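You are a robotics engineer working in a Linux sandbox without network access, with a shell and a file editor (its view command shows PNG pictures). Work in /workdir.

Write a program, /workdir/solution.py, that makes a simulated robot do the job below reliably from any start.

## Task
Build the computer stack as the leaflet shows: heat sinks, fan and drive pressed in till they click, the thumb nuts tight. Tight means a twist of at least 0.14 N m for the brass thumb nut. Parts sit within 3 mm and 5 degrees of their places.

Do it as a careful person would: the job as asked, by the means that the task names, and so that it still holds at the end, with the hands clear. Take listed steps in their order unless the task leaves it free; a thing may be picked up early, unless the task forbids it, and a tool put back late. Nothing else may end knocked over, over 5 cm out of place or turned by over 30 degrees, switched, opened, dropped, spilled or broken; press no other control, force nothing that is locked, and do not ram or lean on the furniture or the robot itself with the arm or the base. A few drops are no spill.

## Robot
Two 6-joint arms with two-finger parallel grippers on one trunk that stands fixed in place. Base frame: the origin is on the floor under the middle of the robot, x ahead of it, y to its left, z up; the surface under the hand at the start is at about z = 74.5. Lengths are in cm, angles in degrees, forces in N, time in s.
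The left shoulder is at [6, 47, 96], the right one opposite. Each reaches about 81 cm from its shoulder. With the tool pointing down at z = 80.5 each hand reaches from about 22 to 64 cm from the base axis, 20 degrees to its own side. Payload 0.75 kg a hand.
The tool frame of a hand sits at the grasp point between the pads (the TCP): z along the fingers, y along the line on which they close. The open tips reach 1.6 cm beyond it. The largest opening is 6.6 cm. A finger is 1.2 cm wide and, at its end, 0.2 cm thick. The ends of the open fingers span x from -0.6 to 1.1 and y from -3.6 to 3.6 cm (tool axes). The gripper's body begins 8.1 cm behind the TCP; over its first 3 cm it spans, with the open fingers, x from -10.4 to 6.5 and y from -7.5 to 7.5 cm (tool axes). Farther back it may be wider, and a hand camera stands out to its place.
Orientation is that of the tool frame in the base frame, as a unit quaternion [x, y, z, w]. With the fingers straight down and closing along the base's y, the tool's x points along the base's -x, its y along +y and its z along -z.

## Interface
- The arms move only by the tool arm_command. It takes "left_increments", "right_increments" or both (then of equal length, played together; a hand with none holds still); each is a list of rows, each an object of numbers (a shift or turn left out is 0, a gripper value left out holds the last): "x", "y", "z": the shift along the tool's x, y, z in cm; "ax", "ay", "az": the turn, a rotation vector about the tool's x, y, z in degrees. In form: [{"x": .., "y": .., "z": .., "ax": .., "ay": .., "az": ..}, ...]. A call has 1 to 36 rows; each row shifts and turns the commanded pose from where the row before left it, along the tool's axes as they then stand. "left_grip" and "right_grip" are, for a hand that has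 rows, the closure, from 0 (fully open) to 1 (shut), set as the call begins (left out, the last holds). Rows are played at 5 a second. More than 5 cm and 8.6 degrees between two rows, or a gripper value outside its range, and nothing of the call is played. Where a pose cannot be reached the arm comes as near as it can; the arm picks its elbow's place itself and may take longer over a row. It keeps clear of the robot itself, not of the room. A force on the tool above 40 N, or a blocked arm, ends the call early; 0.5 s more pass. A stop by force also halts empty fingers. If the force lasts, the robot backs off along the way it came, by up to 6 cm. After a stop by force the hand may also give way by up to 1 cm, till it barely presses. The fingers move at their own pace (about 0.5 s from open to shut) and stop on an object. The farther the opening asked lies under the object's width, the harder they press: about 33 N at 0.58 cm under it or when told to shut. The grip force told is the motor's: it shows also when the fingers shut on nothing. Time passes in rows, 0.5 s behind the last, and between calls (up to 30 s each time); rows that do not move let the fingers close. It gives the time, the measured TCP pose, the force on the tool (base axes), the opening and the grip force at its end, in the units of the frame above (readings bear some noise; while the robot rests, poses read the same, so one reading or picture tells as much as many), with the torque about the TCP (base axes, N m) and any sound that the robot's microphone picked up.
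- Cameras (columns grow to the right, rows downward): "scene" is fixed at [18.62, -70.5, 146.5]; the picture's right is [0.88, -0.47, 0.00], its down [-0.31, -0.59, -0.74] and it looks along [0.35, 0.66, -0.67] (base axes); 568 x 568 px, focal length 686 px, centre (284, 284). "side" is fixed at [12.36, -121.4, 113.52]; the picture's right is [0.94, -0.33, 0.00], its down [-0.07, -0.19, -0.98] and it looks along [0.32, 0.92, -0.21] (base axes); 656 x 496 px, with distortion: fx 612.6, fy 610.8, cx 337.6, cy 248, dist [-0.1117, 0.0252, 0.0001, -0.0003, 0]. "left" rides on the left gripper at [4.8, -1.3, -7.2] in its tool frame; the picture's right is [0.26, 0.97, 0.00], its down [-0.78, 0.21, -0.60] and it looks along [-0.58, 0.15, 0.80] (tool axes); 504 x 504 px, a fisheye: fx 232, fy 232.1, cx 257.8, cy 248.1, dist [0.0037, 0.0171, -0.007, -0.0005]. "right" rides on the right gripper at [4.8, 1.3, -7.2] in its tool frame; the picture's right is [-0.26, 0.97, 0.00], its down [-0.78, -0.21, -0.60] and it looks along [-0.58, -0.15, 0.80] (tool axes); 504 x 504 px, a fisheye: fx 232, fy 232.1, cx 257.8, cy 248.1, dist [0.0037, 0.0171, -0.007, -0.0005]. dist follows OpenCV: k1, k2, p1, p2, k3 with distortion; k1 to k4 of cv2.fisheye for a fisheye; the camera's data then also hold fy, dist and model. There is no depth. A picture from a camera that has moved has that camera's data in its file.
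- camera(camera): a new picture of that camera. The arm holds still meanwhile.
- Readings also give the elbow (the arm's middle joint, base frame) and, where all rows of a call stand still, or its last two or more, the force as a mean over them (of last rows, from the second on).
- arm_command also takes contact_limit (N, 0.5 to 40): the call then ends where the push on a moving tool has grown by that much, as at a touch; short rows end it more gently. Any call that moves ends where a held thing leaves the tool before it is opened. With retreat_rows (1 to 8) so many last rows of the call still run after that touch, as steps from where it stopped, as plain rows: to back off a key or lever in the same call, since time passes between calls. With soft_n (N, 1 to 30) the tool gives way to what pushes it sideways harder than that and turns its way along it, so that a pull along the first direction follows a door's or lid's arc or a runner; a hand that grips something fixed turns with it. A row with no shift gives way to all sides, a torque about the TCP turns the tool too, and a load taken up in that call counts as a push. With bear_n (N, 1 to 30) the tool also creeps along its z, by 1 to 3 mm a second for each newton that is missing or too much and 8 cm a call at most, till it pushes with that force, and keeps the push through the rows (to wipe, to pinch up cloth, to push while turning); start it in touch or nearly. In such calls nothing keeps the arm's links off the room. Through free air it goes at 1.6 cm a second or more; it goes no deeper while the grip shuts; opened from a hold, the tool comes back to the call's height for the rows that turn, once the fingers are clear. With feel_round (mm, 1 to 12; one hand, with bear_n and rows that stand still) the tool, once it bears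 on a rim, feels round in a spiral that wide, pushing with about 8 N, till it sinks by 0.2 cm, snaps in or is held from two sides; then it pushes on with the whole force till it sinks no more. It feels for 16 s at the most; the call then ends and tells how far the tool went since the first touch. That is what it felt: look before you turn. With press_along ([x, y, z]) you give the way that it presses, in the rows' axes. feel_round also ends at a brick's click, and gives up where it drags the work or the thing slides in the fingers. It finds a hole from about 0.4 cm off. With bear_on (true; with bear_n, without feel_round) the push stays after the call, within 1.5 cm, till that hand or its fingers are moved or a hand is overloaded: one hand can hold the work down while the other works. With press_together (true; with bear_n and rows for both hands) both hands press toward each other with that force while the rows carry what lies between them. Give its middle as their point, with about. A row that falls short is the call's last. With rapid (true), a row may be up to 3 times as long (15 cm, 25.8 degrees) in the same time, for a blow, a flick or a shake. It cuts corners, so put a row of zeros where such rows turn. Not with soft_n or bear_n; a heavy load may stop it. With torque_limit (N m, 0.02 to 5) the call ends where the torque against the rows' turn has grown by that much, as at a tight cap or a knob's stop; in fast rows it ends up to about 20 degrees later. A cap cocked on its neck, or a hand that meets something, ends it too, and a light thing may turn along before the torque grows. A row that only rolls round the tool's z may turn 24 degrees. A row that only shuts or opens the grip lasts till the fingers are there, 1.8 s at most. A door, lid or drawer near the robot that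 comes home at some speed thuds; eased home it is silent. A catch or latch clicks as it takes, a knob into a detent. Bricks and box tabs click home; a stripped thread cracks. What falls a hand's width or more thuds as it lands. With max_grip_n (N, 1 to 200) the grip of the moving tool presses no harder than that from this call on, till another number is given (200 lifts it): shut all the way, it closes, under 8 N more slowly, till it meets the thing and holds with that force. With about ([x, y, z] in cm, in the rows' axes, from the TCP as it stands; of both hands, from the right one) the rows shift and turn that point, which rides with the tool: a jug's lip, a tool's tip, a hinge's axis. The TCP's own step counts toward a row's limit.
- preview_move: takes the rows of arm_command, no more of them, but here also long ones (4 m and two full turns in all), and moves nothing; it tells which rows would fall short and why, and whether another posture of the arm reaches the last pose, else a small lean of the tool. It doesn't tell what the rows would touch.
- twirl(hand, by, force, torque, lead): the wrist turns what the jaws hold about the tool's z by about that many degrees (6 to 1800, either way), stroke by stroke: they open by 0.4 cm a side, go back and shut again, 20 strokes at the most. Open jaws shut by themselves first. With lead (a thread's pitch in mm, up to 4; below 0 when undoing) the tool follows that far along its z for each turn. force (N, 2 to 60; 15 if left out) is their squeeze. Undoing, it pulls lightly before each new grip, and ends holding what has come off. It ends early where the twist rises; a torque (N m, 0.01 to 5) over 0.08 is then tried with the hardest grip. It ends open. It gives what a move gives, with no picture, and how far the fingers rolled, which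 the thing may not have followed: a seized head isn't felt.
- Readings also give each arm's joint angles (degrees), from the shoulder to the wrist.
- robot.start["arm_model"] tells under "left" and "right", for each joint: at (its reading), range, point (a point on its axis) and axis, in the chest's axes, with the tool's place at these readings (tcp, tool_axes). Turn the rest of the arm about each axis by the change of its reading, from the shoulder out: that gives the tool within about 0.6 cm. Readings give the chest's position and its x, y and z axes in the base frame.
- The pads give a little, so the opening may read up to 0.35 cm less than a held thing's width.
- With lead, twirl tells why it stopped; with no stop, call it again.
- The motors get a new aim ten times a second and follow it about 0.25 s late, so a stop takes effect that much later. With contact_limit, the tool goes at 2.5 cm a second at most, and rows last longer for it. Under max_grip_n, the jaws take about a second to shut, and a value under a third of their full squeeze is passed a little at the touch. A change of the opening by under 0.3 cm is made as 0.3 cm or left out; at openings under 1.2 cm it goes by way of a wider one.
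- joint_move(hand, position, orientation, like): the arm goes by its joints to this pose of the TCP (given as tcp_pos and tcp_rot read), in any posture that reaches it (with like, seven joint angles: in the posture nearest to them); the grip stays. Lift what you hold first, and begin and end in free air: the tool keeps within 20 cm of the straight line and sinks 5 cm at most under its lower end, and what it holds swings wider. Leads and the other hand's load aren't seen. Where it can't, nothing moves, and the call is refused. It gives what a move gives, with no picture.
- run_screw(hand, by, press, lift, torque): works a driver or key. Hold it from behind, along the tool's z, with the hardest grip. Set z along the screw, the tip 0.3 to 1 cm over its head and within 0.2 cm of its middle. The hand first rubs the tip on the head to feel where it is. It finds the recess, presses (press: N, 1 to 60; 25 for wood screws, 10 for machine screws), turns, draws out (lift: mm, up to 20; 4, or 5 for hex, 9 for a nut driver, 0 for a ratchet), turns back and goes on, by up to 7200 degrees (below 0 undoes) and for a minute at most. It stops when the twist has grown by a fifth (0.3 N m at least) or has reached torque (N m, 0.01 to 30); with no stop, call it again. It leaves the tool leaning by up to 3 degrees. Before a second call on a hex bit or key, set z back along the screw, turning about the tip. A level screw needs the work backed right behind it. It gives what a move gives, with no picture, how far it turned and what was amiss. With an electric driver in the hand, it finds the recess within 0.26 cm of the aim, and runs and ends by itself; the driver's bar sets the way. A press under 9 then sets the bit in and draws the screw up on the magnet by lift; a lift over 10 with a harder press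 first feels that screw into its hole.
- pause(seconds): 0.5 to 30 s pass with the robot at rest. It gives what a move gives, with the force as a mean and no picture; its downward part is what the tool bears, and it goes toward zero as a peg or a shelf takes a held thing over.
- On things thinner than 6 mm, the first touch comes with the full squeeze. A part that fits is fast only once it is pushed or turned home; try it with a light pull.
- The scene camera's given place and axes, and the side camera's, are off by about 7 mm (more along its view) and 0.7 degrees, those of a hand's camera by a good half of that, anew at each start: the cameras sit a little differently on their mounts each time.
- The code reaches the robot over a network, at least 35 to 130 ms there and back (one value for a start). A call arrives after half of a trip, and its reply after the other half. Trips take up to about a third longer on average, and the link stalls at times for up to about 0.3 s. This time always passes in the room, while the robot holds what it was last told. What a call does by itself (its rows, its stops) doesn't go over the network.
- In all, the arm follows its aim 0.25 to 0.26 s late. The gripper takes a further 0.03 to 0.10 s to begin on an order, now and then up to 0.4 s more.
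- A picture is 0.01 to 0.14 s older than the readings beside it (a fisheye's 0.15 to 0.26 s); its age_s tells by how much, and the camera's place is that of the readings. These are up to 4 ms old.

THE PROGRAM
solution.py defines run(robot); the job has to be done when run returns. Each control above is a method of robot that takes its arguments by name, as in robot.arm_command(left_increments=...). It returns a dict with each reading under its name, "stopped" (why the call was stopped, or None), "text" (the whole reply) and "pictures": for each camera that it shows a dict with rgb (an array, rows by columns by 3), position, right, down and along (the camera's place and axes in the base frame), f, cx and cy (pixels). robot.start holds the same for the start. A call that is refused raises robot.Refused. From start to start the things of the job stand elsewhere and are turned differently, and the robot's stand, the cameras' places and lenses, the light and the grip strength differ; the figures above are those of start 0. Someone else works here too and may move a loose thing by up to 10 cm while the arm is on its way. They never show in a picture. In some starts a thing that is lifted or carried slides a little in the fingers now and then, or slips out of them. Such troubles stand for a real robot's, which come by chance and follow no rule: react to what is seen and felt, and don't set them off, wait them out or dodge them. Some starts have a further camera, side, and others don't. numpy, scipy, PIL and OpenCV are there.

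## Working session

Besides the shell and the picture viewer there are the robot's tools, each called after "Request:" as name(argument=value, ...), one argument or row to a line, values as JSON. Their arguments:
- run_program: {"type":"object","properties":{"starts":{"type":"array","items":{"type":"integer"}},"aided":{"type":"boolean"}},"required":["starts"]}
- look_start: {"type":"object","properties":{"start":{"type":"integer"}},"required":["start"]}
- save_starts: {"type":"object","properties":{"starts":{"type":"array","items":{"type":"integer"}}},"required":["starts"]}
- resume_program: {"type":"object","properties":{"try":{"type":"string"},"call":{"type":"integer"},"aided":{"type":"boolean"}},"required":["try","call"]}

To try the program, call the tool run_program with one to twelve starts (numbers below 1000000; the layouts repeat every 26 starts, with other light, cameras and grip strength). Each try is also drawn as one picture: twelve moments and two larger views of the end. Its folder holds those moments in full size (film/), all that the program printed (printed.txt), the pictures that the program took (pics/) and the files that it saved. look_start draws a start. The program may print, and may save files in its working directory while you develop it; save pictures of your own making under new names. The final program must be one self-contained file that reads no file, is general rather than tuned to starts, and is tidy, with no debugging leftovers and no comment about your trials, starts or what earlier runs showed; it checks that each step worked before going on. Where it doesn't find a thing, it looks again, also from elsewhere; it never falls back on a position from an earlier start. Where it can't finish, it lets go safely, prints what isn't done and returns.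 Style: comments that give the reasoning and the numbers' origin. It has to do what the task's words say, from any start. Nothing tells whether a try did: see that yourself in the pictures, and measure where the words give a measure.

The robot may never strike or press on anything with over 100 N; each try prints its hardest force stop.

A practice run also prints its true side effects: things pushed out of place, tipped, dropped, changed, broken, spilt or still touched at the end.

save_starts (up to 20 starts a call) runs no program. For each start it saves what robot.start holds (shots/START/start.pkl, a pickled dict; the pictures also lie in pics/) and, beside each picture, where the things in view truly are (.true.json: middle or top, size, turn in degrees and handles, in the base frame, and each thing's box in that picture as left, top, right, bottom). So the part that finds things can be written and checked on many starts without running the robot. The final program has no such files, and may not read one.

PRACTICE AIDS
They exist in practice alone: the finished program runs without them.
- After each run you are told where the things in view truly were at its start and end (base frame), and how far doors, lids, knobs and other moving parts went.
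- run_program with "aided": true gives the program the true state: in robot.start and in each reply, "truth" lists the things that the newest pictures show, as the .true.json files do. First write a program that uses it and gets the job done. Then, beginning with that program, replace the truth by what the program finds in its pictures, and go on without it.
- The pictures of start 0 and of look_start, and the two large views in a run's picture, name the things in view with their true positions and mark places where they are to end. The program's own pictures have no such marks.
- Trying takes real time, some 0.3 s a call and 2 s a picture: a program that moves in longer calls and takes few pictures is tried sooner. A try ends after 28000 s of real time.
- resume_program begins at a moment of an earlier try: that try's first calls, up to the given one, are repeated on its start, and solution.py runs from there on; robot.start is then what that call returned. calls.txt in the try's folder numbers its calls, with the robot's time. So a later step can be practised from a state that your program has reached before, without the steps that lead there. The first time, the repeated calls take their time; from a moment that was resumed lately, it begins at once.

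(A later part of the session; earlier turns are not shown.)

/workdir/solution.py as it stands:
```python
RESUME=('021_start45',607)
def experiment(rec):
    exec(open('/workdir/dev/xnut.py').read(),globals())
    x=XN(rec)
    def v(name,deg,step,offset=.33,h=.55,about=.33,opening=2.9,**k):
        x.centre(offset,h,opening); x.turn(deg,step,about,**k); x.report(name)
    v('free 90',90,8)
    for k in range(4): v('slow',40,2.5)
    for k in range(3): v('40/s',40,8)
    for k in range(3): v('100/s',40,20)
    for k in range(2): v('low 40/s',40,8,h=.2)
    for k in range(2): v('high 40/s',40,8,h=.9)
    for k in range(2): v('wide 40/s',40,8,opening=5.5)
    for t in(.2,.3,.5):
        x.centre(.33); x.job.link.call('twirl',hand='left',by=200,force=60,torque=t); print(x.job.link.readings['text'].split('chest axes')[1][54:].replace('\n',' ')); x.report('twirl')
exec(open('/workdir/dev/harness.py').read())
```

```bash
cd /workdir && cat src/c_models.py src/e_map.py
```

```text
# ---------------------------------------------------------------------------
# The parts. Sizes are in cm, measured by fitting these models to close-ups.
# Each part's origin lies in the middle of its underside. The frame's x runs to
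# the right in the leaflet, with the orange stripe in front (at -y).
# ---------------------------------------------------------------------------

PLATE_TOP = 1.13
POST_TOP = 7.42
POSTS = [(-5.6, -2.2), (5.6, -2.2), (-5.6, 2.2), (5.6, 2.2)]
STUDS = [(-3.8, -2.3), (2.0, -2.3), (-3.8, 2.3), (2.0, 2.3)]
BOARD = 0.16                      # thickness of the two circuit boards
MAIN_LEVEL = PLATE_TOP + 0.55     # undersides above the table, once built
ADDON_LEVEL = PLATE_TOP + 3.0
PANEL_LEVEL = ADDON_LEVEL + BOARD + 2.2


def frame_model():
    model = Model()
    model.rectangle(0, 0, PLATE_TOP, 7.5, 4.2, BRIGHT, corner=0.6)
    model.block(0, 0, 0, PLATE_TOP, 7.5, 4.2)
    model.rectangle(0, -3.645, PLATE_TOP, 6.58, 0.335, WARM)
    for x, y in POSTS:
        model.rod(x, y, PLATE_TOP + 0.3, POST_TOP - 0.5, 0.275, DARK, count=14)
        model.drum(x, y, PLATE_TOP, POST_TOP - 0.4, 0.275)
        model.circle(x, y, POST_TOP, 0.19, EITHER, count=10)
    for x, y in STUDS:
        model.drum(x, y, PLATE_TOP, MAIN_LEVEL, 0.29)
        for z in (PLATE_TOP, MAIN_LEVEL - 0.05):
            model.circle(x, y, z, 0.29, WARM, count=12, weight=0.7)
    return model


def add_socket(model, x, y, height, half_x, half_y):
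    """A white rim, 0.225 thick, on a board."""
    model.rectangle(x, y, BOARD + height, half_x, half_y, BRIGHT)
    model.rectangle(x, y, BOARD + height, half_x - 0.225, half_y - 0.225, DARK, weight=0.4)
    for side in (-1, 1):
        model.block(x + side * (half_x - 0.11), y, BOARD, BOARD + height, 0.11, half_y)
        model.block(x, y + side * (half_y - 0.11), BOARD, BOARD + height, half_x, 0.11)


def main_model():
    model = Model()
    model.rectangle(0, 0, BOARD, 4.4, 2.9, DARK, corner=0.4)
    model.block(0, 0, 0, BOARD, 4.4, 2.9)
    for x, y in STUDS:
        model.circle(x, y, BOARD, 0.324, WARM + BRIGHT / 2, count=12)
    add_socket(model, -1.0, 1.0, 0.5, 1.55, 1.55)
    add_socket(model, 3.2, 0.2, 0.5, 0.95, 0.95)
    for x, half, height in ((-2.55, 0.8, 1.35), (-0.85, 0.7, 1.55), (0.75, 0.7, 1.55)):
        model.rectangle(x, -2.1, BOARD + height, half, 0.8, BRIGHT)
        model.block(x, -2.1, BOARD, BOARD + height, half, 0.8)
    return model


def addon_model():
    model = Model()
    model.rectangle(0, 0, BOARD, 6.4, 2.95, PURPLE, corner=0.4)
    model.block(0, 0, 0, BOARD, 6.4, 2.95)
    for x, y in POSTS:
        model.circle(x, y, BOARD, 0.496, YELLOW, count=14)
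        model.circle(x, y, BOARD, 0.32, DARK / 2 - YELLOW, count=12)
    model.circle(-2.3, 0, BOARD, 1.738, YELLOW, count=36)
    add_socket(model, -2.3, 0, 0.4, 2.25, 2.25)
    add_socket(model, 2.7, 0, 0.4, 1.35, 2.35)
    model.block(0.6, 0, BOARD, BOARD + 0.82, 0.25, 1.8)
    return model


def panel_model():
    model = Model()
    model.rectangle(0, 0, 0.3, 6.4, 2.95, BRIGHT, corner=0.4)
    model.block(0, 0, 0, 0.3, 6.4, 2.95)
    for x, y in POSTS:
        model.circle(x, y, 0.3, 0.335, DARK, count=14)
    for x in np.arange(-5, 6) * 0.7:
        for side in (-1, 1):
            edge = x + side * 0.133
            model.line((edge, -1.4, 0.3), (edge, 1.4, 0.3), (-side, 0, 0), DARK, 0.7, count=5)
            model.line((x - 0.03, side * 1.66, 0.3), (x + 0.03, side * 1.66, 0.3),
                       (0, -side, 0), DARK, count=1)
    return model


def spacer_model(height, look):
    model = Model(step=0.17)
    model.tube(0.7, 0.32, height, look, look)
    return model


def nut_model():
    """A knurled head on a narrow collar. Its top may glare white, and its bore be lit."""
    head, model = Model(step=0.17), Model()
    head.tube(0.955, 0.305, 0.9, WARM + DARK / 2, EITHER, bore_weight=0.4)
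    model.include(head, z=0.3)
    model.drum(0, 0, 0, 0.3, 0.55)
    return model


def finned_model(half_x, half_y, height, look, teeth, foot=0.0):
    """A block with pins or fins. The drive's stands on a black board, its foot."""
    body, model = Model(step=0.15), Model()
    body.box(half_x, half_y, height - foot, look, teeth=teeth)
    model.include(body, z=foot)
    model.solids[:, 2] = 0
    return model


def fan_model():
    model = Model()
    model.box(2.0, 2.0, 1.2, DARK, corner=0.25)
    model.circle(0, 0, 1.2, 0.68, BRIGHT, count=24)
    for x in (-1.6, 1.6):
        for y in (-1.6, 1.6):
            model.circle(x, y, 1.2, 0.14, DARK, count=6, weight=0.5)
    return model


# The fingers are V-shaped blades. Their ends are 1 cm wide, and the middle of
# an end lies a little toward the camera from the tool's axis.
TIP = 1.64
PAD_X = 0.36
FULL_OPENING = 6.6


def finger_model(opening):
    """The three edges of each finger that its camera sees against the room."""
    model = Model()
    for side in (-1, 1):
        inner = side * opening / 2
        model.line((0.76, inner, TIP), (-0.04, inner, TIP), (0, side, -1), DARK, 2, count=8)
        model.line((-0.12, inner, TIP), (-2.546, inner + side * 0.672, -5), (1, 0, 0), DARK,
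                   count=40)
        model.line((0.845, inner + side * 0.234, TIP), (1.575, inner + side * 1.796, -2),
                   (-1, 0, 0), DARK, count=25)
    return model


def finger_hulls(opening):
    """Corners of convex pieces, in the tool's axes, that cover the fingers."""
    blade = [(0.85, 0, TIP), (0.85, 0.24, TIP), (-0.12, 0, TIP), (-0.12, 0.24, TIP),
             (-2.8, 0.7, -5.7), (-2.8, 2.6, -5.7), (1.95, 0.55, -3.8), (1.95, 2.6, -3.8)]
    knuckle = [(x, y, z) for x, z in ((1.7, -3.7), (2.7, -4.2), (3.1, -5.2), (2.7, -8.5),
                                      (-2.5, -8.5), (-2.5, -5.5)) for y in (0.6, 3.0)]
    return [(np.array(piece) + (0, opening / 2, 0)) * (1, side, 1)
            for piece in (blade, knuckle) for side in (-1, 1)]


class Kind:
    """A sort of thing: its model, its size, how many there are and how it repeats.

    period is the turn in degrees after which it looks the same (0 if round).
    colour names its class of pixels, and hues the range its blob's hue lies in.
    """

    def __init__(self, name, model, size, count, period, colour=None, hues=(-180, 180)):
        self.name, self.model, self.size = name, model, np.array(size, float)
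        self.count, self.period, self.colour, self.hues = count, period, colour, hues


FRAME = Kind("frame", frame_model(), (15, 8.4, POST_TOP), 1, 360, "warm", (12, 39))
MAIN = Kind("main board", main_model(), (8.8, 5.8, 1.7), 1, 360, "dark")
ADDON = Kind("add-on board", addon_model(), (12.8, 5.9, 1.0), 1, 360, "purple")
PANEL = Kind("top panel", panel_model(), (12.8, 5.9, 0.3), 1, 180, "striped")
FAN = Kind("fan", fan_model(), (4, 4, 1.2), 1, 90, "dark")
DRIVE = Kind("drive", finned_model(1.1, 2.1, 1.2, RED, (5, 0), 0.18), (2.2, 4.2, 1.2), 1, 180,
             "red")
LARGE_SINK = Kind("large heat sink", finned_model(1.3, 1.3, 1.6, BLUE, (7, 7)), (2.6, 2.6, 1.6), 1,
                  90, "blue")
SMALL_SINK = Kind("small heat sink", finned_model(0.7, 0.7, 1.4, WARM, (4, 4)), (1.4, 1.4, 1.4), 1,
                  90, "warm", (10, 28))
LONG_SPACER = Kind("long spacer", spacer_model(3.0, DARK), (1.4, 1.4, 3.0), 4, 0, "dark")
SHORT_SPACER = Kind("short spacer", spacer_model(2.2, YELLOW), (1.4, 1.4, 2.2), 4, 0,
                    "warm", (38, 70))
NUT = Kind("thumb nut", nut_model(), (1.9, 1.9, 1.2), 4, 0, "warm", (28, 48))
BOARDS = (MAIN, ADDON, PANEL)
SPACERS = (LONG_SPACER, SHORT_SPACER)
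SMALL_PARTS = (FAN, DRIVE, LARGE_SINK, SMALL_SINK, LONG_SPACER, SHORT_SPACER, NUT)
KINDS = (FRAME, ADDON, PANEL, MAIN) + SMALL_PARTS
SNAPPING = (LARGE_SINK, SMALL_SINK, FAN, DRIVE)

# The leaflet's steps: the part, its place in the frame's axes, and the height at which its
# underside meets the pins, the socket's rim or the post that guides it there.
ON_MAIN, ON_ADDON = MAIN_LEVEL + BOARD, ADDON_LEVEL + BOARD
STEPS = ([(MAIN, (0, 0, MAIN_LEVEL), MAIN_LEVEL + 0.5),
          (LARGE_SINK, (-1.0, 1.0, ON_MAIN + 0.1), ON_MAIN + 0.5),
          (SMALL_SINK, (3.2, 0.2, ON_MAIN + 0.1), ON_MAIN + 0.5)]
         + [(LONG_SPACER, (x, y, PLATE_TOP), POST_TOP) for x, y in POSTS]
         + [(ADDON, (0, 0, ADDON_LEVEL), POST_TOP),
            (FAN, (-2.3, 0, ON_ADDON), ON_ADDON + 0.4),
            (DRIVE, (2.7, 0, ON_ADDON), ON_ADDON + 0.4)]
         + [(SHORT_SPACER, (x, y, ON_ADDON), POST_TOP) for x, y in POSTS]
         + [(PANEL, (0, 0, PANEL_LEVEL), POST_TOP)]
         + [(NUT, (x, y, PANEL_LEVEL + 0.3), POST_TOP) for x, y in POSTS])
# ---------------------------------------------------------------------------
# The map: where the things are and how the arms err, in one Kalman filter
# ---------------------------------------------------------------------------

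# How far the joints' readings may be off, from the shoulder to the wrist. The task gives
# 2 to 6 degrees at the fingertips; fits show that the two rolling joints bring most of it.
OFFSET_DOUBT = np.array([1.5, 0.4, 0.4, 3.0, 0.8, 3.0]) * DEG


class View:
    """A picture from a hand's camera, with the fingers marked as hiding the room."""

    def __init__(self, arm, shot):
        self.arm, self.read_joints = arm, arm.joints - arm.offsets
        self.load = arm.load
        self.picture = picture = Picture(shot)
        to_camera, shares = inverse(arm.mount), np.linspace(0, 1, 5)[:, None]
        for hull in finger_hulls(arm.opening):
            points = hull[:, None, None] + (hull[None, :, None] - hull[:, None, None]) * shares
            pixels = picture.project(apply(to_camera, points.reshape(-1, 3)))
            picture.cover(cv2.convexHull(pixels.astype(np.float32))[:, 0], margin=2)
        # The gripper's body fills the picture from 72 degrees off the fingers' direction.
        picture.free[picture.all_rays() @ arm.mount[2, :3] < 0.3] = 0

    @property
    def tool(self):
        return self.arm.forward(self.read_joints + self.arm.offsets)[0]

    @property
    def camera(self):
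        return self.tool @ self.arm.mount

    def pixels(self, points):
        return self.picture.project(apply(inverse(self.camera), points))


class Thing:
    """The frame or a loose part, with its true pose in the base frame."""

    def __init__(self, kind, model, where, on_table=False):
        self.kind, self.model, self.pose, self.on_table = kind, model, where, on_table
        self.radius = length(kind.size) / 2
        self.misses = self.setbacks = 0   # views that didn't show it; failed tries to take it

    @property
    def middle(self):
        return apply(self.pose, self.kind.size[2] / 2 * UP)

    @property
    def lying(self):
        return abs(self.pose[2, 2]) < 0.6


class Load:
    """A thing in the fingers, with its pose in the tool's axes."""

    def __init__(self, thing, where, width):
        self.kind, self.model, self.pose, self.width = thing.kind, thing.model, where, width
        self.origin = thing.pose
        # The closing fingers square the part and bring it to their middle.
        if self.kind.period:
            face = np.abs(where[1, :2]).argmax()
            across = where[:3, face] * np.sign(where[1, face])
        else:
            across = unit((0, 1, 0) - where[1, 2] * where[:3, 2])
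        held = apply(where, (-0.85, -2.1, 1.0) if self.kind is MAIN else (0, 0, 0))
        square = pose(swing(across, (0, 1, 0)))
        self.pose = shift(held[0], 0, held[2]) @ square @ shift(*-held) @ where
        if self.kind in SPACERS and self.pose[2, 2] > 0:
            # Either end of a tube may be its top.
            self.pose = self.pose @ pose(np.diag([1, -1, -1]), self.kind.size[2] * UP)

    @property
    def sits_well(self):
        """Whether it can be built in as it is held. A nut must lie on the wrist's axis."""
        lean = angle_between(self.pose[:3, 2], -UP)
        if self.kind is NUT:
            return lean < 4 and abs(self.pose[0, 3]) < 0.25
        return lean < (35 if self.kind in BOARDS else 9)

    def inspect(self, view):
        """Measures how the thing sits in the fingers. It may have slid or turned there."""
        mount, best = view.arm.mount, None
        for doubt in (spread([0.08, 0.05, 0.07], [1.0, 1.5, 1.0]),
                      spread([0.3, 0.06, 0.3], [2, 6, 2]), spread([0.6, 0.08, 0.6], [3, 14, 3])):
            fit = Fit(view.picture, self.model, inverse(mount) @ self.pose,
                      in_own_axes(doubt, self.pose)).search()
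            if best is None or fit.merit > best.merit + 0.08 * best.expected:
                best = fit
        NOTE("load", self.kind.name, best, to_twist(mount @ best.pose @ inverse(self.pose)), (mount @ best.pose)[:3, 3])  #DEV
        if best.support > 0.33:
            self.pose = mount @ best.pose
        return best.support > 0.33


class Map:
    """Twelve unknowns for each arm (joint offsets, camera mount) and six for each thing."""

    def __init__(self, arms):
        self.arms, self.things = list(arms), []
        # The fingers fix the camera's mount to 0.2 mm at their tips, but less well its turn.
        own = block_diag(np.diag(OFFSET_DOUBT ** 2), spread(0.02, 0.25))
        self.covariance = block_diag(*[own] * len(self.arms))

    def _slot(self, thing):
        first = 12 * len(self.arms) + 6 * self.things.index(thing)
        return slice(first, first + 6)

    def add(self, thing, doubt):
        self.things.append(thing)
        self.covariance = block_diag(self.covariance, in_own_axes(doubt, thing.pose))
        return thing

    def remove(self, thing):
        slot = self._slot(thing)
        self.covariance = np.delete(np.delete(self.covariance, slot, 0), slot, 1)
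        self.things.remove(thing)

    def loosen(self, thing, doubt):
        slot = self._slot(thing)
        self.covariance[slot, slot] += in_own_axes(doubt, thing.pose)

    def _slopes(self, view, thing):
        """How the thing's twist, as the camera sees it, depends on the unknowns."""
        tool, jacobian = view.arm.forward(view.read_joints + view.arm.offsets)
        causes = np.c_[jacobian, block_diag(tool[:3, :3], tool[:3, :3])]
        causes[:3] += np.cross(causes[3:].T, thing.pose[:3, 3] - tool[:3, 3]).T
        slopes = np.zeros((6, len(self.covariance)))
        first = 12 * self.arms.index(view.arm)
        slopes[:, first:first + 12] = -block_diag(*[thing.pose[:3, :3].T] * 2) @ causes
        slopes[:, self._slot(thing)] = np.eye(6)
        return slopes

    def fit(self, view, thing, covers=(), more=np.zeros((6, 6))):
        """A fit that is to search as widely as the map doubts the thing's pose, and more."""
        slopes, to_camera = self._slopes(view, thing), inverse(view.camera)
        # The calibrated arm still errs by 0.3 mm and 0.1 degrees from picture to picture.
        scatter = 0.03 + 0.1 * DEG * max(length(apply(to_camera, thing.middle)) - 10, 0)
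        doubt = slopes @ self.covariance @ slopes.T + spread(scatter, 0.12)
        doubt += in_own_axes(more, thing.pose)
        covers = [(model, to_camera @ where) for model, where in covers]
        return Fit(view.picture, thing.model, to_camera @ thing.pose, doubt, covers)

    def accept(self, view, thing, fit):
        """Takes what the fit has learnt into all the unknowns."""
        gain = self.covariance @ self._slopes(view, thing).T @ fit.prior
        change = gain @ fit.twist
        self.covariance -= gain @ (fit.doubt - fit.covariance) @ gain.T
        self.covariance = (self.covariance + self.covariance.T) / 2
        for arm, part in zip(self.arms, change[:12 * len(self.arms)].reshape(-1, 12)):
            arm.offsets = arm.offsets + part[:6]
            arm.mount = squared_up(from_twist(part[6:]) @ arm.mount)
        for each in self.things:
            each.pose = squared_up(each.pose @ from_twist(change[self._slot(each)]))
```

```bash
cd /workdir && cat src/f_finder.py src/g_scene.py
```

```text
# ---------------------------------------------------------------------------
# Finding things that are not on the map yet
# ---------------------------------------------------------------------------

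RACK = 1.2   # the height on which the long boards wait


def disc(radius):
    size = 2 * max(round(radius), 1) + 1
    return cv2.getStructuringElement(cv2.MORPH_ELLIPSE, (size, size))


def grown(mask, radius):
    return cv2.dilate(mask.astype(np.uint8), disc(radius)) > 0


def closed(mask, radius):
    return cv2.morphologyEx(mask.astype(np.uint8), cv2.MORPH_CLOSE, disc(radius)) > 0


def opened(mask, radius):
    return cv2.morphologyEx(mask.astype(np.uint8), cv2.MORPH_OPEN, disc(radius)) > 0


def fill_hull(image, pixels, value=1):
    hull = cv2.convexHull(np.clip(pixels, -5000, 5000).astype(np.float32))
    cv2.fillConvexPoly(image, np.rint(hull * 16).astype(np.int32), value, shift=4)
    return image


class Overhead:
    """A view redrawn as a camera in its place would see it looking straight down.

    Columns run along the base's x and rows along its y. The pixels are sorted
    into classes by their colour relative to the grey table's.
    """

    HALF, FOCAL = 300, 210.0   # to 55 degrees from the vertical, about as fine as the fisheye

    def __init__(self, view, floor=None):
        self.view, self.camera = view, view.camera
        self.eye = self.camera[:3, 3]
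        self.scale = self.FOCAL / (self.eye[2] - TABLE)
        grid = np.indices((2 * self.HALF,) * 2, np.float32)[::-1].transpose(1, 2, 0)
        rays = np.dstack([grid - self.HALF, np.full(grid.shape[:2], -self.FOCAL, np.float32)])
        source = view.picture.project(rays @ self.camera[:3, :3].astype(np.float32))
        self.free = view.picture.is_free(source)
        ground = self.places(grid, 0)
        rgb = view.picture.colours(source).clip(1, 255)
        if view.arm.tint is None:
            # The middle of the table's near side, where the first picture is taken.
            middle = np.abs(ground[..., :2] - (36, 5)).max(-1) < 12
            view.arm.tint = np.median(rgb[self.free & middle], 0)
        hue, saturation, value = cv2.split(cv2.cvtColor(rgb / view.arm.tint, cv2.COLOR_RGB2HSV))
        self.hue = wrap(hue)
        self.grey = self.free & (saturation < 0.13)
        # The white leaflet, which stands beyond x = 56, mustn't set the measure of brightness.
        table = self.grey & (ground[..., 0] < 56)
        self.value = value = value / np.median(value[table | ~table.any()])
        # Shadows are wide and soft, so darkness is judged against a median over 14 cm.
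        coarse = (np.where(self.free, value, 1)[::5, ::5].clip(0, 1.1) * 200).astype(np.uint8)
        around = cv2.resize(cv2.medianBlur(coarse, min(2 * int(1.4 * self.scale) + 1, 61)),
                            value.shape) / 200
        coloured = self.free & (saturation > 0.27) & (saturation * value > 0.12)
        self.classes = {name: coloured & (self.hue > low) & (self.hue <= high)
                        for name, low, high in (("warm", 12, 72), ("red", -18, 12),
                                                ("blue", -170, -125), ("purple", -110, -35))}
        self.classes["dark"] = self.free & (value < 0.62 * around) & ~coloured
        if floor:
            # It is also dark beyond the table's edge.
            self.classes["dark"] &= at_cells(floor.top, ground)
        self.slope = np.dstack([cv2.Sobel(np.log(value + 0.15), -1, *order, scale=1 / 8)
                                for order in ((1, 0), (0, 1))]) * opened(self.free, 2)[..., None]
        self.steepness = np.linalg.norm(self.slope, axis=-1)
        self.classes["striped"] = self._striped() & ~coloured
        self.bare = self._bare()

    def pixels(self, points):
        below = np.maximum(self.eye[2] - points[..., 2:], 1)
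        return self.HALF + self.FOCAL * (points[..., :2] - self.eye[:2]) / below

    def places(self, pixels, height):
        """Where the pixels' rays meet a level above the table."""
        flat = (pixels - self.HALF) / self.FOCAL * (self.eye[2] - TABLE - height) + self.eye[:2]
        return np.concatenate([flat, np.full_like(flat[..., :1], TABLE + height)], -1)

    def _striped(self):
        """Fields of parallel lines, such as the panel's slots."""
        x, y = (self.slope / (self.steepness[..., None] + 0.02)).transpose(2, 0, 1)
        xx, xy, yy = (cv2.GaussianBlur(product, (0, 0), 0.35 * self.scale)
                      for product in (x * x, x * y, y * y))
        aligned = np.hypot(xx - yy, 2 * xy)
        return opened((aligned > 0.6 * (xx + yy)) & (aligned > 0.2), 1.1 * self.scale)

    def _bare(self):
        """Large even areas of the table's colour.

        The white peg plate is too bright for it, or in a shadow, brighter than the table beside it.
        """
        even = self.grey & (cv2.blur(self.steepness, (3, 3)) < 0.035)
        _, labels, stats, _ = cv2.connectedComponentsWithStats(opened(even, 1).astype(np.uint8))
        sizes, bare = stats[1:, cv2.CC_STAT_AREA], np.zeros_like(even)
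        square = np.ones((int(3 * self.scale),) * 2, np.uint8)
        for label in 1 + np.argsort(-sizes)[:np.count_nonzero(sizes > 40 * self.scale ** 2)]:
            area = labels == label
            inner, outer = (mask & (cv2.dilate(other.astype(np.uint8), square) > 0)
                            for mask, other in ((area, bare), (bare, area)))
            stands_out = inner.any() and outer.any() and (
                np.median(self.value[inner]) > 1.14 * np.median(self.value[outer]))
            if 0.5 < np.median(self.value[area]) < 1.2 and not stands_out:
                bare |= area
        return bare

    def silhouette(self, model, where):
        image = np.zeros(self.free.shape, np.uint8)
        for corners in model.corners():
            fill_hull(image, self.pixels(apply(where, corners)))
        return image > 0

    def blobs(self, kind, hidden):
        """The patches of a kind's class, closed over the gaps that fins and sockets leave."""
        gap = 0.6 if kind in (MAIN, ADDON) else 0.25
        mask = opened(closed(self.classes[kind.colour] & ~hidden, gap * self.scale), 1)
        count, labels, stats, _ = cv2.connectedComponentsWithStats(mask.astype(np.uint8))
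        return [Blob(self, labels == label) for label in range(1, count)
                if stats[label, cv2.CC_STAT_AREA] > 0.8 * self.scale ** 2]


class Blob:
    """A patch of one class in an overhead view."""

    def __init__(self, overhead, mask):
        self.overhead, self.mask = overhead, mask
        self.pixels = cv2.findNonZero(mask.astype(np.uint8))[:, 0].astype(np.float32)
        self.hue = np.median(overhead.hue[mask])
        self.hull = cv2.convexHull(self.pixels)[:, 0]
        self.area = cv2.contourArea(self.hull) / overhead.scale ** 2

    def rectangle(self, height):
        """The middle, heading, length and width of the rectangle round it on a level."""
        flat = self.overhead.places(self.hull, height)[:, :2].astype(np.float32)
        middle, sides, angle = cv2.minAreaRect(flat)
        return (np.r_[middle, TABLE + height], angle + 90 * (sides[1] > sides[0]),
                max(sides), min(sides))

    def overlap(self, model, where, visible):
        """Shared over joint area of its hull and a model's visible silhouette."""
        shape = self.overhead.silhouette(model, where)
        own = fill_hull(np.zeros(shape.shape, np.uint8), self.hull) > 0
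        if np.count_nonzero(shape & visible) < 0.7 * np.count_nonzero(shape):
            return 0.0
        return np.count_nonzero(shape & own & visible) / np.count_nonzero((shape | own) & visible)


def frame_guesses(blob):
    """The orange stripe is 13.2 x 0.7 cm; the plate lies to either side of it."""
    middle, yaw, long, wide = blob.rectangle(PLATE_TOP)
    if not (8 < long < 16 and wide < 3):
        return []
    # Brass studs may widen the blob, but most of its pixels are the stripe's.
    along = pose(about_z(yaw), middle)
    across = apply(inverse(along), blob.overhead.places(blob.pixels, PLATE_TOP))[:, 1]
    return [along @ pose(about_z(flip), (0, np.median(across), 0)) @ shift(0, 3.645, -PLATE_TOP)
            for flip in (0, 180)]


def board_guesses(kind, blob):
    """The purple board shows whole, the panel by its field of slots (7.3 x 3.3 cm)."""
    middle, yaw, long, wide = blob.rectangle(RACK)
    longs, wides = ((9, 15), (4.5, 8)) if kind is ADDON else ((5, 14), (2.2, 7.5))
    if not (longs[0] < long < longs[1] and wides[0] < wide < wides[1]):
        return []
    return [pose(about_z(yaw + flip), middle) for flip in range(0, kind.period, 180)]


def main_guesses(blob, tilt):
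    """The main board may lean on something, and may form one blob with a dark neighbour."""
    level = max(0.6, 3.3 * np.sin(tilt * DEG))
    middle, yaw, long, wide = blob.rectangle(level + 0.3)
    if not (6.5 < long < 16 and 3.8 < wide < 12):
        return []
    return [pose(about_z(yaw + spin) @ turn(about_z(way) @ (tilt * DEG, 0, 0)), middle - 0.3 * UP)
            for spin in range(0, 360, 18) for way in range(0, 360, 45 if tilt else 360)]


def part_guesses(kind, blob, visible, lying):
    """The resting pose whose silhouette covers the blob best, if it does so well."""
    width, depth, height = kind.size
    if not 0.5 * width * depth < blob.area < 1.4 * (width + 0.3) * (depth + 1.5 * height):
        return []
    rests = [(about_z(yaw), height / 2) for yaw in range(0, max(kind.period, 1), 10)]
    if lying:
        rests = [(about_z(yaw) @ turn((0, np.pi / 2, 0)), width / 2) for yaw in range(0, 180, 15)]
    moments = cv2.moments(blob.hull)
    centre = np.array([moments["m10"], moments["m01"]]) / moments["m00"]
    guesses = [pose(rotation, blob.overhead.places(centre, level)) @ shift(z=-height / 2)
               for rotation, level in rests]
    overlaps = np.array([blob.overlap(kind.model, guess, visible) for guess in guesses])
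    return [guesses[overlaps.argmax()]] if overlaps.max() > 0.55 else []


def best_fit(overhead, model, guesses, doubt):
    """The best fit from among some guesses, or None."""
    to_camera = inverse(overhead.camera)
    fits = [Fit(overhead.view.picture, model, to_camera @ guess, in_own_axes(doubt, guess))
            for guess in guesses]
    if len(fits) > 6:
        fits = sorted(fits, key=lambda fit: -fit.candidates(1)[0][0])[:6]
    return max((fit.search() for fit in fits), key=lambda fit: fit.merit, default=None)


def recognise(kind, model, blob, visible):
    """The best fit of a kind to a blob, or None."""
    if not kind.hues[0] <= blob.hue <= kind.hues[1]:
        return None
    if kind is FRAME:
        rounds, doubt = [frame_guesses(blob)], spread([1.0, 0.3, 0.5], [3, 3, 2])
    elif kind is MAIN:
        rounds, doubt = [main_guesses(blob, tilt) for tilt in (0, 15, 30)], spread(0.6, [6, 6, 4])
    elif kind in BOARDS:
        rounds, doubt = [board_guesses(kind, blob)], spread([0.8, 0.4, 0.6], [3, 3, 4])
    else:
        rounds = (part_guesses(kind, blob, visible, lying)
                  for lying in range(1 + (not kind.period)))
        doubt = spread(0.25, [2.5, 2.5, 7])
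    # The likelier poses come first, and a later one has to fit clearly better.
    best = None
    for guesses in rounds:
        fit = best_fit(blob.overhead, model, guesses, doubt)
        if fit and (best is None or fit.support > best.support + 0.1):
            best = fit
        if best and best.support > 0.62:
            break
    return best
# ---------------------------------------------------------------------------
# The scene: the table's top and the things on it
# ---------------------------------------------------------------------------

CELL = 0.25
GRID = np.dstack([*np.meshgrid(np.arange(16, 92, CELL), np.arange(-56, 72, CELL))])
NUDGE = spread([0.6, 0.6, 0.02], [0.1, 0.1, 5])


def cells(points):
    return (np.asarray(points)[..., :2] - GRID[0, 0]) / CELL


def at_cells(layer, points):
    index = np.clip(np.rint(cells(points)), 0, np.array(layer.shape[1::-1]) - 1).astype(int)
    return layer[index[..., 1], index[..., 0]]


def raise_heights(heights, model, where):
    """Enters a model's solids into a layer of heights above the table."""
    for corners in model.corners():
        corners = apply(where, corners)
        first = np.maximum(np.floor(cells(corners).min(0)), 0).astype(int)
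        last = np.ceil(cells(corners).max(0)).astype(int) + 1
        window = heights[first[1]:max(last[1], 0), first[0]:max(last[0], 0)]
        if window.size:
            inside = fill_hull(np.zeros(window.shape, np.uint8), cells(corners) - first)
            np.maximum(window, inside * (corners[:, 2].max() - TABLE), out=window)
    return heights


class Floor:
    """Where the table is bare, how far this work place reaches and what else stands on it."""

    def __init__(self, views, things):
        bare, white, yellow = np.zeros((3, *GRID.shape[:2]), bool)
        for overhead in map(Overhead, views):
            bare |= self._on_grid(overhead, overhead.bare)
            white |= self._on_grid(overhead, overhead.grey & (overhead.value > 1.2))
            yellow |= self._on_grid(overhead, overhead.classes["warm"])
        leaflet = self._leaflet(bare, white)
        # Yellow tape bounds the work place. It ends 2.5 cm short of the table's edge.
        pieces = ndimage.label(opened(bare & ~yellow & (leaflet == 0), 1.6 / CELL))[0]
        before_robot = pieces[np.abs(GRID - (38, 5)).max(-1) < 12]
        own = np.isin(pieces, before_robot[before_robot > 0])
        own = fill_hull(np.zeros(own.shape, np.uint8), cells(GRID[own])) > 0
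        self.top = fill_hull(np.zeros(own.shape, np.uint8), cells(GRID[pieces > 0])) > 0
        self.top &= ~grown(~self.top, 0.5 / CELL)
        self.station = grown(own, 3.5 / CELL) & (leaflet < 1)
        footprints = np.zeros(own.shape, np.float32)
        for thing in things:
            if thing.on_table or (thing.kind is MAIN and thing.middle[2] < TABLE + 1.25):
                raise_heights(footprints, thing.model, thing.pose)
        clear = own & (bare | grown(footprints > 0, 1.0 / CELL))
        # Whatever else covers the table is the rack or the peg plate, 1.5 cm high at most.
        self.heights = np.maximum(1.5 * opened(~clear, 0.3 / CELL), leaflet).astype(np.float32)
        self.own = own

    def clear(self, overhead):
        """Frees the table that has come to light from under a thing."""
        bare = self._on_grid(overhead, overhead.bare)
        self.heights[bare & self.own & (self.heights == 1.5)] = 0

    @staticmethod
    def _on_grid(overhead, layer):
        source = overhead.pixels(np.dstack([GRID, np.full(GRID.shape[:2], TABLE)]))
        return cv2.remap(layer.astype(np.uint8), source.astype(np.float32), None,
                         cv2.INTER_NEAREST) > 0

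    @staticmethod
    def _leaflet(bare, white):
        """The heights of the leaflet: 42 cm wide and 28 high, rising at up to 70 degrees.

        Its foot is the line with bare table before it and white paper behind it.
        """
        offsets = np.dstack([*np.meshgrid(*[np.arange(-92, 93) * CELL] * 2)])
        best = (-np.inf,)
        for yaw in np.arange(-40, 41, 2.5):
            depth, across = (offsets @ about_z(yaw)[:2, :2]).transpose(2, 0, 1)
            before, behind = ((np.abs(across) < 21) & (np.abs(depth - middle) < 0.75)
                              for middle in (-0.75, 0.75))
            score = sum(cv2.filter2D(layer.astype(np.float32), -1, kernel.astype(np.float32),
                                     borderType=cv2.BORDER_CONSTANT)
                        for layer, kernel in ((bare, before - 1.0 * behind), (white, behind)))
            score[GRID[..., 0] < 45] = 0
            best = max(best, (score.max(), yaw, score.argmax()))
        _, yaw, cell = best
        depth, across = ((GRID - GRID.reshape(-1, 2)[cell]) @ about_z(yaw)[:2, :2]).T
        return (np.clip(2.7 * (depth + 0.3), 0, 28) * (np.abs(across) < 23)).T


class Scene:
    """Keeps the map up to date from the views."""

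    def __init__(self, arms):
        self.map, self.floor = Map(arms), None
        self.models = {kind: kind.model for kind in KINDS}
        self.set_built(0)

    def set_built(self, count):
        """Takes the parts of so many steps into the frame's model."""
        self.built, self.models[FRAME] = count, frame_model()
        self.loose = {kind: kind.count for kind in KINDS}
        for kind, place, _ in STEPS[:count]:
            self.models[FRAME].include(kind.model, *place)
            self.loose[kind] -= 1
        for frame in self.all_of(FRAME):
            frame.model = self.models[FRAME]

    def all_of(self, *kinds):
        return [thing for thing in self.map.things if thing.kind in kinds]

    def lacks(self, kind):
        """Whether a loose thing of this kind isn't on the map."""
        return sum(not thing.misses for thing in self.all_of(kind)) < self.loose[kind]

    def covers(self, view, place, radius, but=None):
        """The things that may hide some of a ball from the camera."""
        eye = view.camera[:3, 3]
        found = [(view.load.model, view.tool @ view.load.pose)] if view.load else []
        for thing in self.map.things:
            share = np.clip((thing.middle - eye) @ unit(place - eye), 0, length(place - eye))
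            gap = length(eye + share * unit(place - eye) - thing.middle)
            if thing is not but and gap < radius + thing.radius:
                found.append((thing.model, thing.pose))
        return found

    def track(self, view, thing):
        """Finds a known thing again. Returns None if too little of it can show in the view."""
        covers = self.covers(view, thing.middle, thing.radius, thing)
        fit = self.map.fit(view, thing, covers)
        sighting = fit.sighting()[0]
        if sighting.weights.sum() < min(0.5 * sighting.whole, 70):
            return None
        fit.search()
        found = fit.support > (0.35 if thing.kind is NUT else 0.42) and fit.surprise < 16
        if not found or fit.support < 0.6:
            # It may have been nudged, which mustn't be taken for an error of the arm.
            wider = self.map.fit(view, thing, covers, NUDGE).search()
            if wider.support > (fit.support + 0.1 if found else 0.55) and wider.surprise < 16:
                self.map.loosen(thing, NUDGE)
                fit, found = wider, True
                NOTE("nudged", thing.kind.name, fit, fit.twist)  #DEV
        NOTE("track", thing.kind.name, fit, found)  #DEV
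        if found:
            self.map.accept(view, thing, fit)
        thing.misses = 0 if found else thing.misses + 1
        return found

    def update(self, view, search=False, reach=40):
        """Tracks the things in view, the large first, as they correct the camera's pose best.

        If one is missing, or on request, the view is searched for things not on the map.
        """
        eye = view.camera[:3, 3]
        for thing in sorted(self.map.things, key=lambda thing: -thing.radius):
            if length(thing.middle - eye) < reach and self.track(view, thing) is False:
                search = True
        if search:
            self.discover(view)

    def confirm(self, view, thing):
        """Whether a close view shows the thing about where the map has it."""
        thing.misses += 1
        self.update(view, reach=max(24, length(thing.middle - view.camera[:3, 3]) + 1))
        return not thing.misses and thing in self.map.things

    def _forget(self, overhead):
        """A missed thing stays an obstacle until its place is seen bare or it is found anew."""
        for thing in [thing for thing in self.map.things if thing.misses]:
            shape = overhead.silhouette(thing.model, thing.pose)
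            if not self.lacks(thing.kind) or (
                    np.count_nonzero(overhead.bare & shape) > 0.75 * np.count_nonzero(shape)):
                self.map.remove(thing)

    def discover(self, view):
        """Adds the things to the map that the view shows and the map lacks."""
        overhead = Overhead(view, self.floor)
        hidden = np.zeros_like(overhead.free)
        for thing in self.map.things:
            if not thing.misses:
                hidden |= overhead.silhouette(thing.model, thing.pose)
        if view.load:
            hidden |= overhead.silhouette(view.load.model, view.tool @ view.load.pose)
        for kind in KINDS:
            if not self.loose[kind] or (kind.count == 1 and not self.lacks(kind)):
                continue
            for blob in overhead.blobs(kind, grown(hidden, 0.2 * overhead.scale)):
                place = overhead.places(blob.hull.mean(0), 1.0)
                if not at_cells(self.floor.station, place):
                    continue
                visible = overhead.free & ~hidden
                fit = recognise(kind, self.models[kind], blob, visible)
                if fit is None:
                    continue
                where = overhead.camera @ fit.pose
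                overlap = blob.overlap(kind.model, where, visible)
                NOTE("new", kind.name, fit, overlap, blob.hue, where[:3, 3])  #DEV
                # Shadows that pass for parts reach about 0.55 in support and 0.65 in overlap.
                if fit.support < (max(0.5, 1.35 - overlap) if kind in SMALL_PARTS else 0.55):
                    continue
                hidden |= overhead.silhouette(fit.model, where)
                if fit.expected > 0.7 * fit.sighting()[0].whole:
                    self._enter(view, overhead, kind, fit)
                    if kind.count == 1:
                        break
        self._forget(overhead)
        self.floor.clear(overhead)

    def _enter(self, view, overhead, kind, fit):
        """Puts a newly found thing on the map, resting as it must."""
        where, eye = view.camera @ fit.pose, view.camera[:3, 3]
        shape = overhead.silhouette(kind.model, overhead.camera @ fit.pose)
        foot = overhead.pixels((overhead.camera @ fit.pose)[:3, 3])
        ring = cv2.circle(np.zeros(shape.shape, np.uint8), np.rint(foot).astype(int).tolist(),
                          round((length(kind.size[:2]) / 2 + 0.8) * overhead.scale), 1, -1) > 0
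        ring &= overhead.free & ~grown(shape, 0.5 * overhead.scale)
        on_table = kind is FRAME or (
            kind not in BOARDS and np.count_nonzero(overhead.bare & ring) >= 0.08 * ring.sum())
        thing = Thing(kind, fit.model, where, on_table)
        if kind is MAIN:
            doubt = spread([3, 3, 1], 15)
        else:
            ray = thing.middle - eye
            level = (kind.size[0] if thing.lying else kind.size[2]) / 2 + (
                0 if on_table else RACK if kind in BOARDS else 0.6)
            axis = unit(where[:3, 2] * (1, 1, 0)) if thing.lying else UP
            thing.pose = pose(swing(where[:3, 2], axis) @ where[:3, :3],
                              eye + ray * (TABLE + level - eye[2]) / ray[2]
                              - axis * kind.size[2] / 2)
            doubt = spread([3, 3, 0.02], [0.2, 0.2, 15]) if on_table else spread(
                [3, 3, 0.4], [1.5, 1.5, 15])
        for lost in [lost for lost in self.map.things if lost.misses]:
            if (lost.kind is kind or lost.kind in SMALL_PARTS) and (
                    length(lost.middle - thing.middle) < 1.5):
                self.map.remove(lost)
        self.map.add(thing, doubt)
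        again = self.map.fit(view, thing)
        again.twist = to_twist(inverse(again.guess) @ fit.pose)
        self.map.accept(view, thing, again.refine())

    def take_in(self, views):
        """Maps the table and everything on it from a round of views."""
        self.floor = Floor(views, [])
        for view in views:
            self.update(view, search=True)
            view.picture.gradients.clear()
        # The things have shown how the arms err, so the floor now comes out truer.
        self.floor = Floor(views, self.map.things)
        for thing in list(self.map.things):
            if not at_cells(self.floor.station, thing.middle):
                self.map.remove(thing)
```

```bash
cd /workdir && cat dev/xnut.py dev/harness.py dev/ed.py; ls runs | tail -20
```

```text
class XN:
    def __init__(s,rec):
        s.rec=rec; s.job=job=restore(rec); s.arm=arm=job.builder
        rec.arm_command(left_increments=[{'z':-1.5},{'z':-1.},{'x':0.}]); job.link.readings=rec.arm_command(left_increments=[{'x':0.}])
        arm.synchronise(); s.nut=np.array([42.16,23.7,81.17]); s.y0=None; s.tot=0
    def centre(s,offset,h=.55,opening=2.9,lean=0,side=0):
        arm=s.arm; arm.move(arm.tool,learn=0)
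        arm.roll(arm.reading("joint angles")[-1]-ROLL_RANGE,23,opening=opening)
        view=s.job.look(arm)
        fit=Fit(view.picture,NUT.model,inverse(view.camera)@shift(*s.nut),spread([.2,.2,.1],.5)).search()
        if fit.support>.33: s.nut=(view.camera@fit.pose)[:3,3]
        rot=tool_rotation(heading(arm.tool[:3,0])+180,lean,side)
        tool=pose(rot,s.nut+h*UP-TIP*rot[:,2]-offset*rot[:,0])
        for _ in range(5):
            if length((arm.tool-tool)[:3,3])<.08: break
            arm.move(tool,step=.7,learn=.3)
        s.at=apply(inverse(arm.tool),s.nut)
    def turn(s,deg,step,about=.33,**k):
        arm=s.arm; arm.grip(0); n=int(round(abs(deg)/step)); d=deg/n
        if about:
            k['about']=[about,0,0]
            if abs(d)>8.5: k['rapid']=True
        arm.command=arm.command@shift(about)@pose(about_z(deg))@shift(-about)
        arm._play([{'az':d}]*n,**k)
    def report(s,name):
        arm=s.arm; r=s.job.link.readings; tz=arm.reading('wrist_torque')[2]; w=arm.opening; st=r['stopped']; j=arm.reading('joint angles')[-1]
        if w<1.5 or st:
            arm.guess_command(); arm.move(shift(z=2.5)@arm.tool,step=1.,learn=0); arm.synchronise()
        arm.grip(2.9)
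        t=s.true(); y=t and t['yaw']
        if t and (w<1.5 or st):
            s.nut[:2]=t['centre'][:2]; arm.move(shift(*(s.nut-arm.tool[:3,3])[:2])@arm.tool)
        if y is not None:
            if s.y0 is not None: s.tot+=wrap(s.y0-y,360)
            s.y0=y
        print('%-22s'%name,'tot %.0f'%s.tot,'yaw',y,'Tz',tz,'w',w,'j',j,'at',s.at.round(2),t and t['centre'],'STOP' if st else '')
    def true(s):
        for j in(70,138,30,-20):
            s.arm.roll(s.arm.reading('joint angles')[-1]-j,23)
            T=s.rec.camera(camera='left').get('truth',[])
            t=[x for x in T if 'nut' in x['name'] and x['centre'][2]>80]; f=[x for x in T if 'frame' in x['name']]
            if t: t[0]['yaw']-=f[0]['yaw']+126+-106; return t[0]
    def cycle(s,n,d):
        out=[]
        for k in range(n):
            s.arm.command=s.arm.command@shift(.33)@pose(about_z(d))@shift(-.33)
            s.arm._play([{'az':d}],about=[.33,0,0]); t=s.true()
            out.append('%s/%.0f:%.2f'%(t and int(t['yaw']),s.arm.reading('joint angles')[-1],s.arm.reading('wrist_torque')[2]))
        print('cyc',d,' '.join(out))
# development harness: solution.py execs this; src is snapshotted at the start of each try
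exec(open('/workdir/dev/core.py').read())
sys.path.insert(0,'/workdir/dev'); from rec import Rec
import traceback,resource
os.makedirs('fits',exist_ok=True)
_log=open('notes.txt','w'); _S=dict(n=0,t=0,pic=-1,truth=None,job=None)
def _f(x):
    if isinstance(x,Fit): return 'sup %.2f exp %.0f sur %.0f'%(x.support,x.expected,x.surprise)
    if isinstance(x,float) or isinstance(x,np.floating): return '%.2f'%x
    if isinstance(x,list) and x and isinstance(x[0],Fit): return '(%.2f %.2f)'%(x[0].support,x[1].support)
    if isinstance(x,np.ndarray) and x.shape==(6,): return str(x[:3])+str((x[3:]/DEG).round(1))
    return str(x)
def NOTE(tag,*a):
    if tag=='call':
        r=a[1]; _S['t']=r['time']; extra=[l for l in r['text'].split('\n') if not l.startswith(('left','right','chest','time','truth'))]
        if not(extra or r['stopped']): return
        a=(a[0],r['stopped'],' | '.join(extra)[:400])
    rec=_S['rec']; n=len(rec.log)-1
    if tag=='joints':
        pickle.dump((n,)+a,_jl); _jl.flush(); return
    if tag=='audit':
        if a[1]==len(STEPS) and globals().get('AUDIT'): audit(a[0])
        return
    if tag=='step':
        _states[n]=snapshot(a[0]); pickle.dump(_states,open('states.pkl','wb')); a=a[1:]
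    if tag in('load','check') or (tag=='track' and (not a[2] or (a[0]=='frame' and a[1].pose[2,3]<24))):
        try: cv2.imwrite(f'fits/{n:04d}_{tag}_{a[0].replace(" ","")}.jpg',label(draw([a[1]],300,gain=1.3),f'{n} {tag} {a[0][:7]} {a[1].support:.2f}'))
        except Exception as e: pass
    if tag=='check': a=a+(a[1].twist,)
    line=f"{n} t{_S['t']:.0f} {tag} "+' '.join(_f(x) for x in a)
    _log.write(line+'\n'); _log.flush()
_states={}; _jl=open('joints.pkl','wb')
def audit(job):
    arm=job.builder
    def curve(n,d):
        out=[]; j0=arm.reading('joint angles')[-1]
        for k in range(n):
            arm.command=arm.command@pose(about_z(d)); arm._play([{'az':d},{'x':0.},{'x':0.}])
            out.append((j0-arm.reading('joint angles')[-1],arm.reading('wrist_torque')[2]))
            if abs(out[-1][1])>.4: break
        return ' '.join('%.1f:%.2f'%o for o in out)
    for i in range(15,19):
        frame=job.find(FRAME); nut=apply(frame.pose,STEPS[i][1])
        wound=arm.posture(pose(DOWN,nut+(0.55+TIP)*UP)); wound[5]=ROLL_RANGE*DEG; tool=arm.forward(wound)[0]
        job.travel(arm,at_height(tool,CLEAR),2.9); job.go(arm,shift(z=1.0)@tool,step=1.,learn=.6)
        nut=job.centre_on(nut,.3); NOTE('AUD free',curve(3,1.5)); arm.grip(0)
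        NOTE('AUD fwd' if i%2 else 'AUD back',curve(14,1.5 if i%2 else -1.0),arm.opening)
        job.release(arm,2.9,CLEAR-arm.tool[2,3]); job.scene.map.loosen(frame,NUDGE); arm.grip(6.6); job.check_seat(i)
def snapshot(job):
    sc=job.scene
    return pickle.dumps(dict(arms=[{k:getattr(a,k) for k in('offsets','mount','command','bias','tint')} for a in job.arms],
        things=[(t.kind.name,t.pose,t.on_table,t.misses,t.setbacks) for t in sc.map.things],cov=sc.map.covariance,floor=sc.floor.__dict__,
        built=sc.built,hints={k.name:v for k,v in job.hints.items()},active=job.active and job.active.hand,rounds=job.rounds))
def restore(rec,state=True):
    job=Job(rec); job.link.readings=rec.now
    if not state: return job
    S=pickle.load(open(f'/workdir/runs/{RESUME[0]}/states.pkl','rb')); st=pickle.loads(S[max(k for k in S if k<=RESUME[1]+1)]); sc=job.scene
    for a,d in zip(job.arms,st['arms']): a.__dict__.update(d)
    K={k.name:k for k in KINDS}
    for n,p,o,m,b in st['things']:
        t=Thing(K[n],sc.models[K[n]],p,o); t.misses,t.setbacks=m,b; sc.map.things.append(t)
    sc.map.covariance=st['cov']; sc.floor=Floor.__new__(Floor); sc.floor.__dict__.update(st['floor'])
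    sc.set_built(st['built']); job.hints={K[k]:v for k,v in st['hints'].items()}
    job.active={a.hand:a for a in job.arms}.get(st['active']); job.rounds=st['rounds']
    return job
_run=run
def run(robot):
    rec=_S['rec']=Rec(robot)
    if 'RESUME' in globals():
        old=pickle.load(open(f'/workdir/runs/{RESUME[0]}/log.pkl','rb'))[0][2]
        for p in old['pictures'].values(): p['rgb']=cv2.imdecode(p['rgb'],1)[...,::-1]
        rec.now=robot.start; rec.start=old; rec.log=[('start',{},old)]+[('skip',{},{})]*RESUME[1]
    t0=time.time(); c0=time.process_time()
    try: (globals().get('experiment') or _run)(rec)
    except Exception: traceback.print_exc(file=sys.stdout)
    print('calls',len(rec.log),'sim %.0f real %.0f cpu %.0f mem %d'%(_S['t'],time.time()-t0,time.process_time()-c0,resource.getrusage(0).ru_maxrss//1024))
    rec.save()
def edit(name, *pairs):
    p=f'/workdir/src/{name}.py'; s=open(p).read()
    for a,b in pairs:
        assert s.count(a)==1,(name,a,s.count(a)); s=s.replace(a,b)
    open(p,'w').write(s)
def between(name,a,b,new):
    p=f'/workdir/src/{name}.py'; s=open(p).read(); i=s.index(a); j=s.index(b,i) if b else len(s)
    open(p,'w').write(s[:i]+new+s[j:])
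020_start38
020_start40
020_start43
020_start45
020_start48
021_start30
021_start38
021_start39
021_start40
021_start41
021_start42
021_start44
021_start45
021_start46
021_start47
021_start49
022_start45
023_start45
024_start45
025_start45
```

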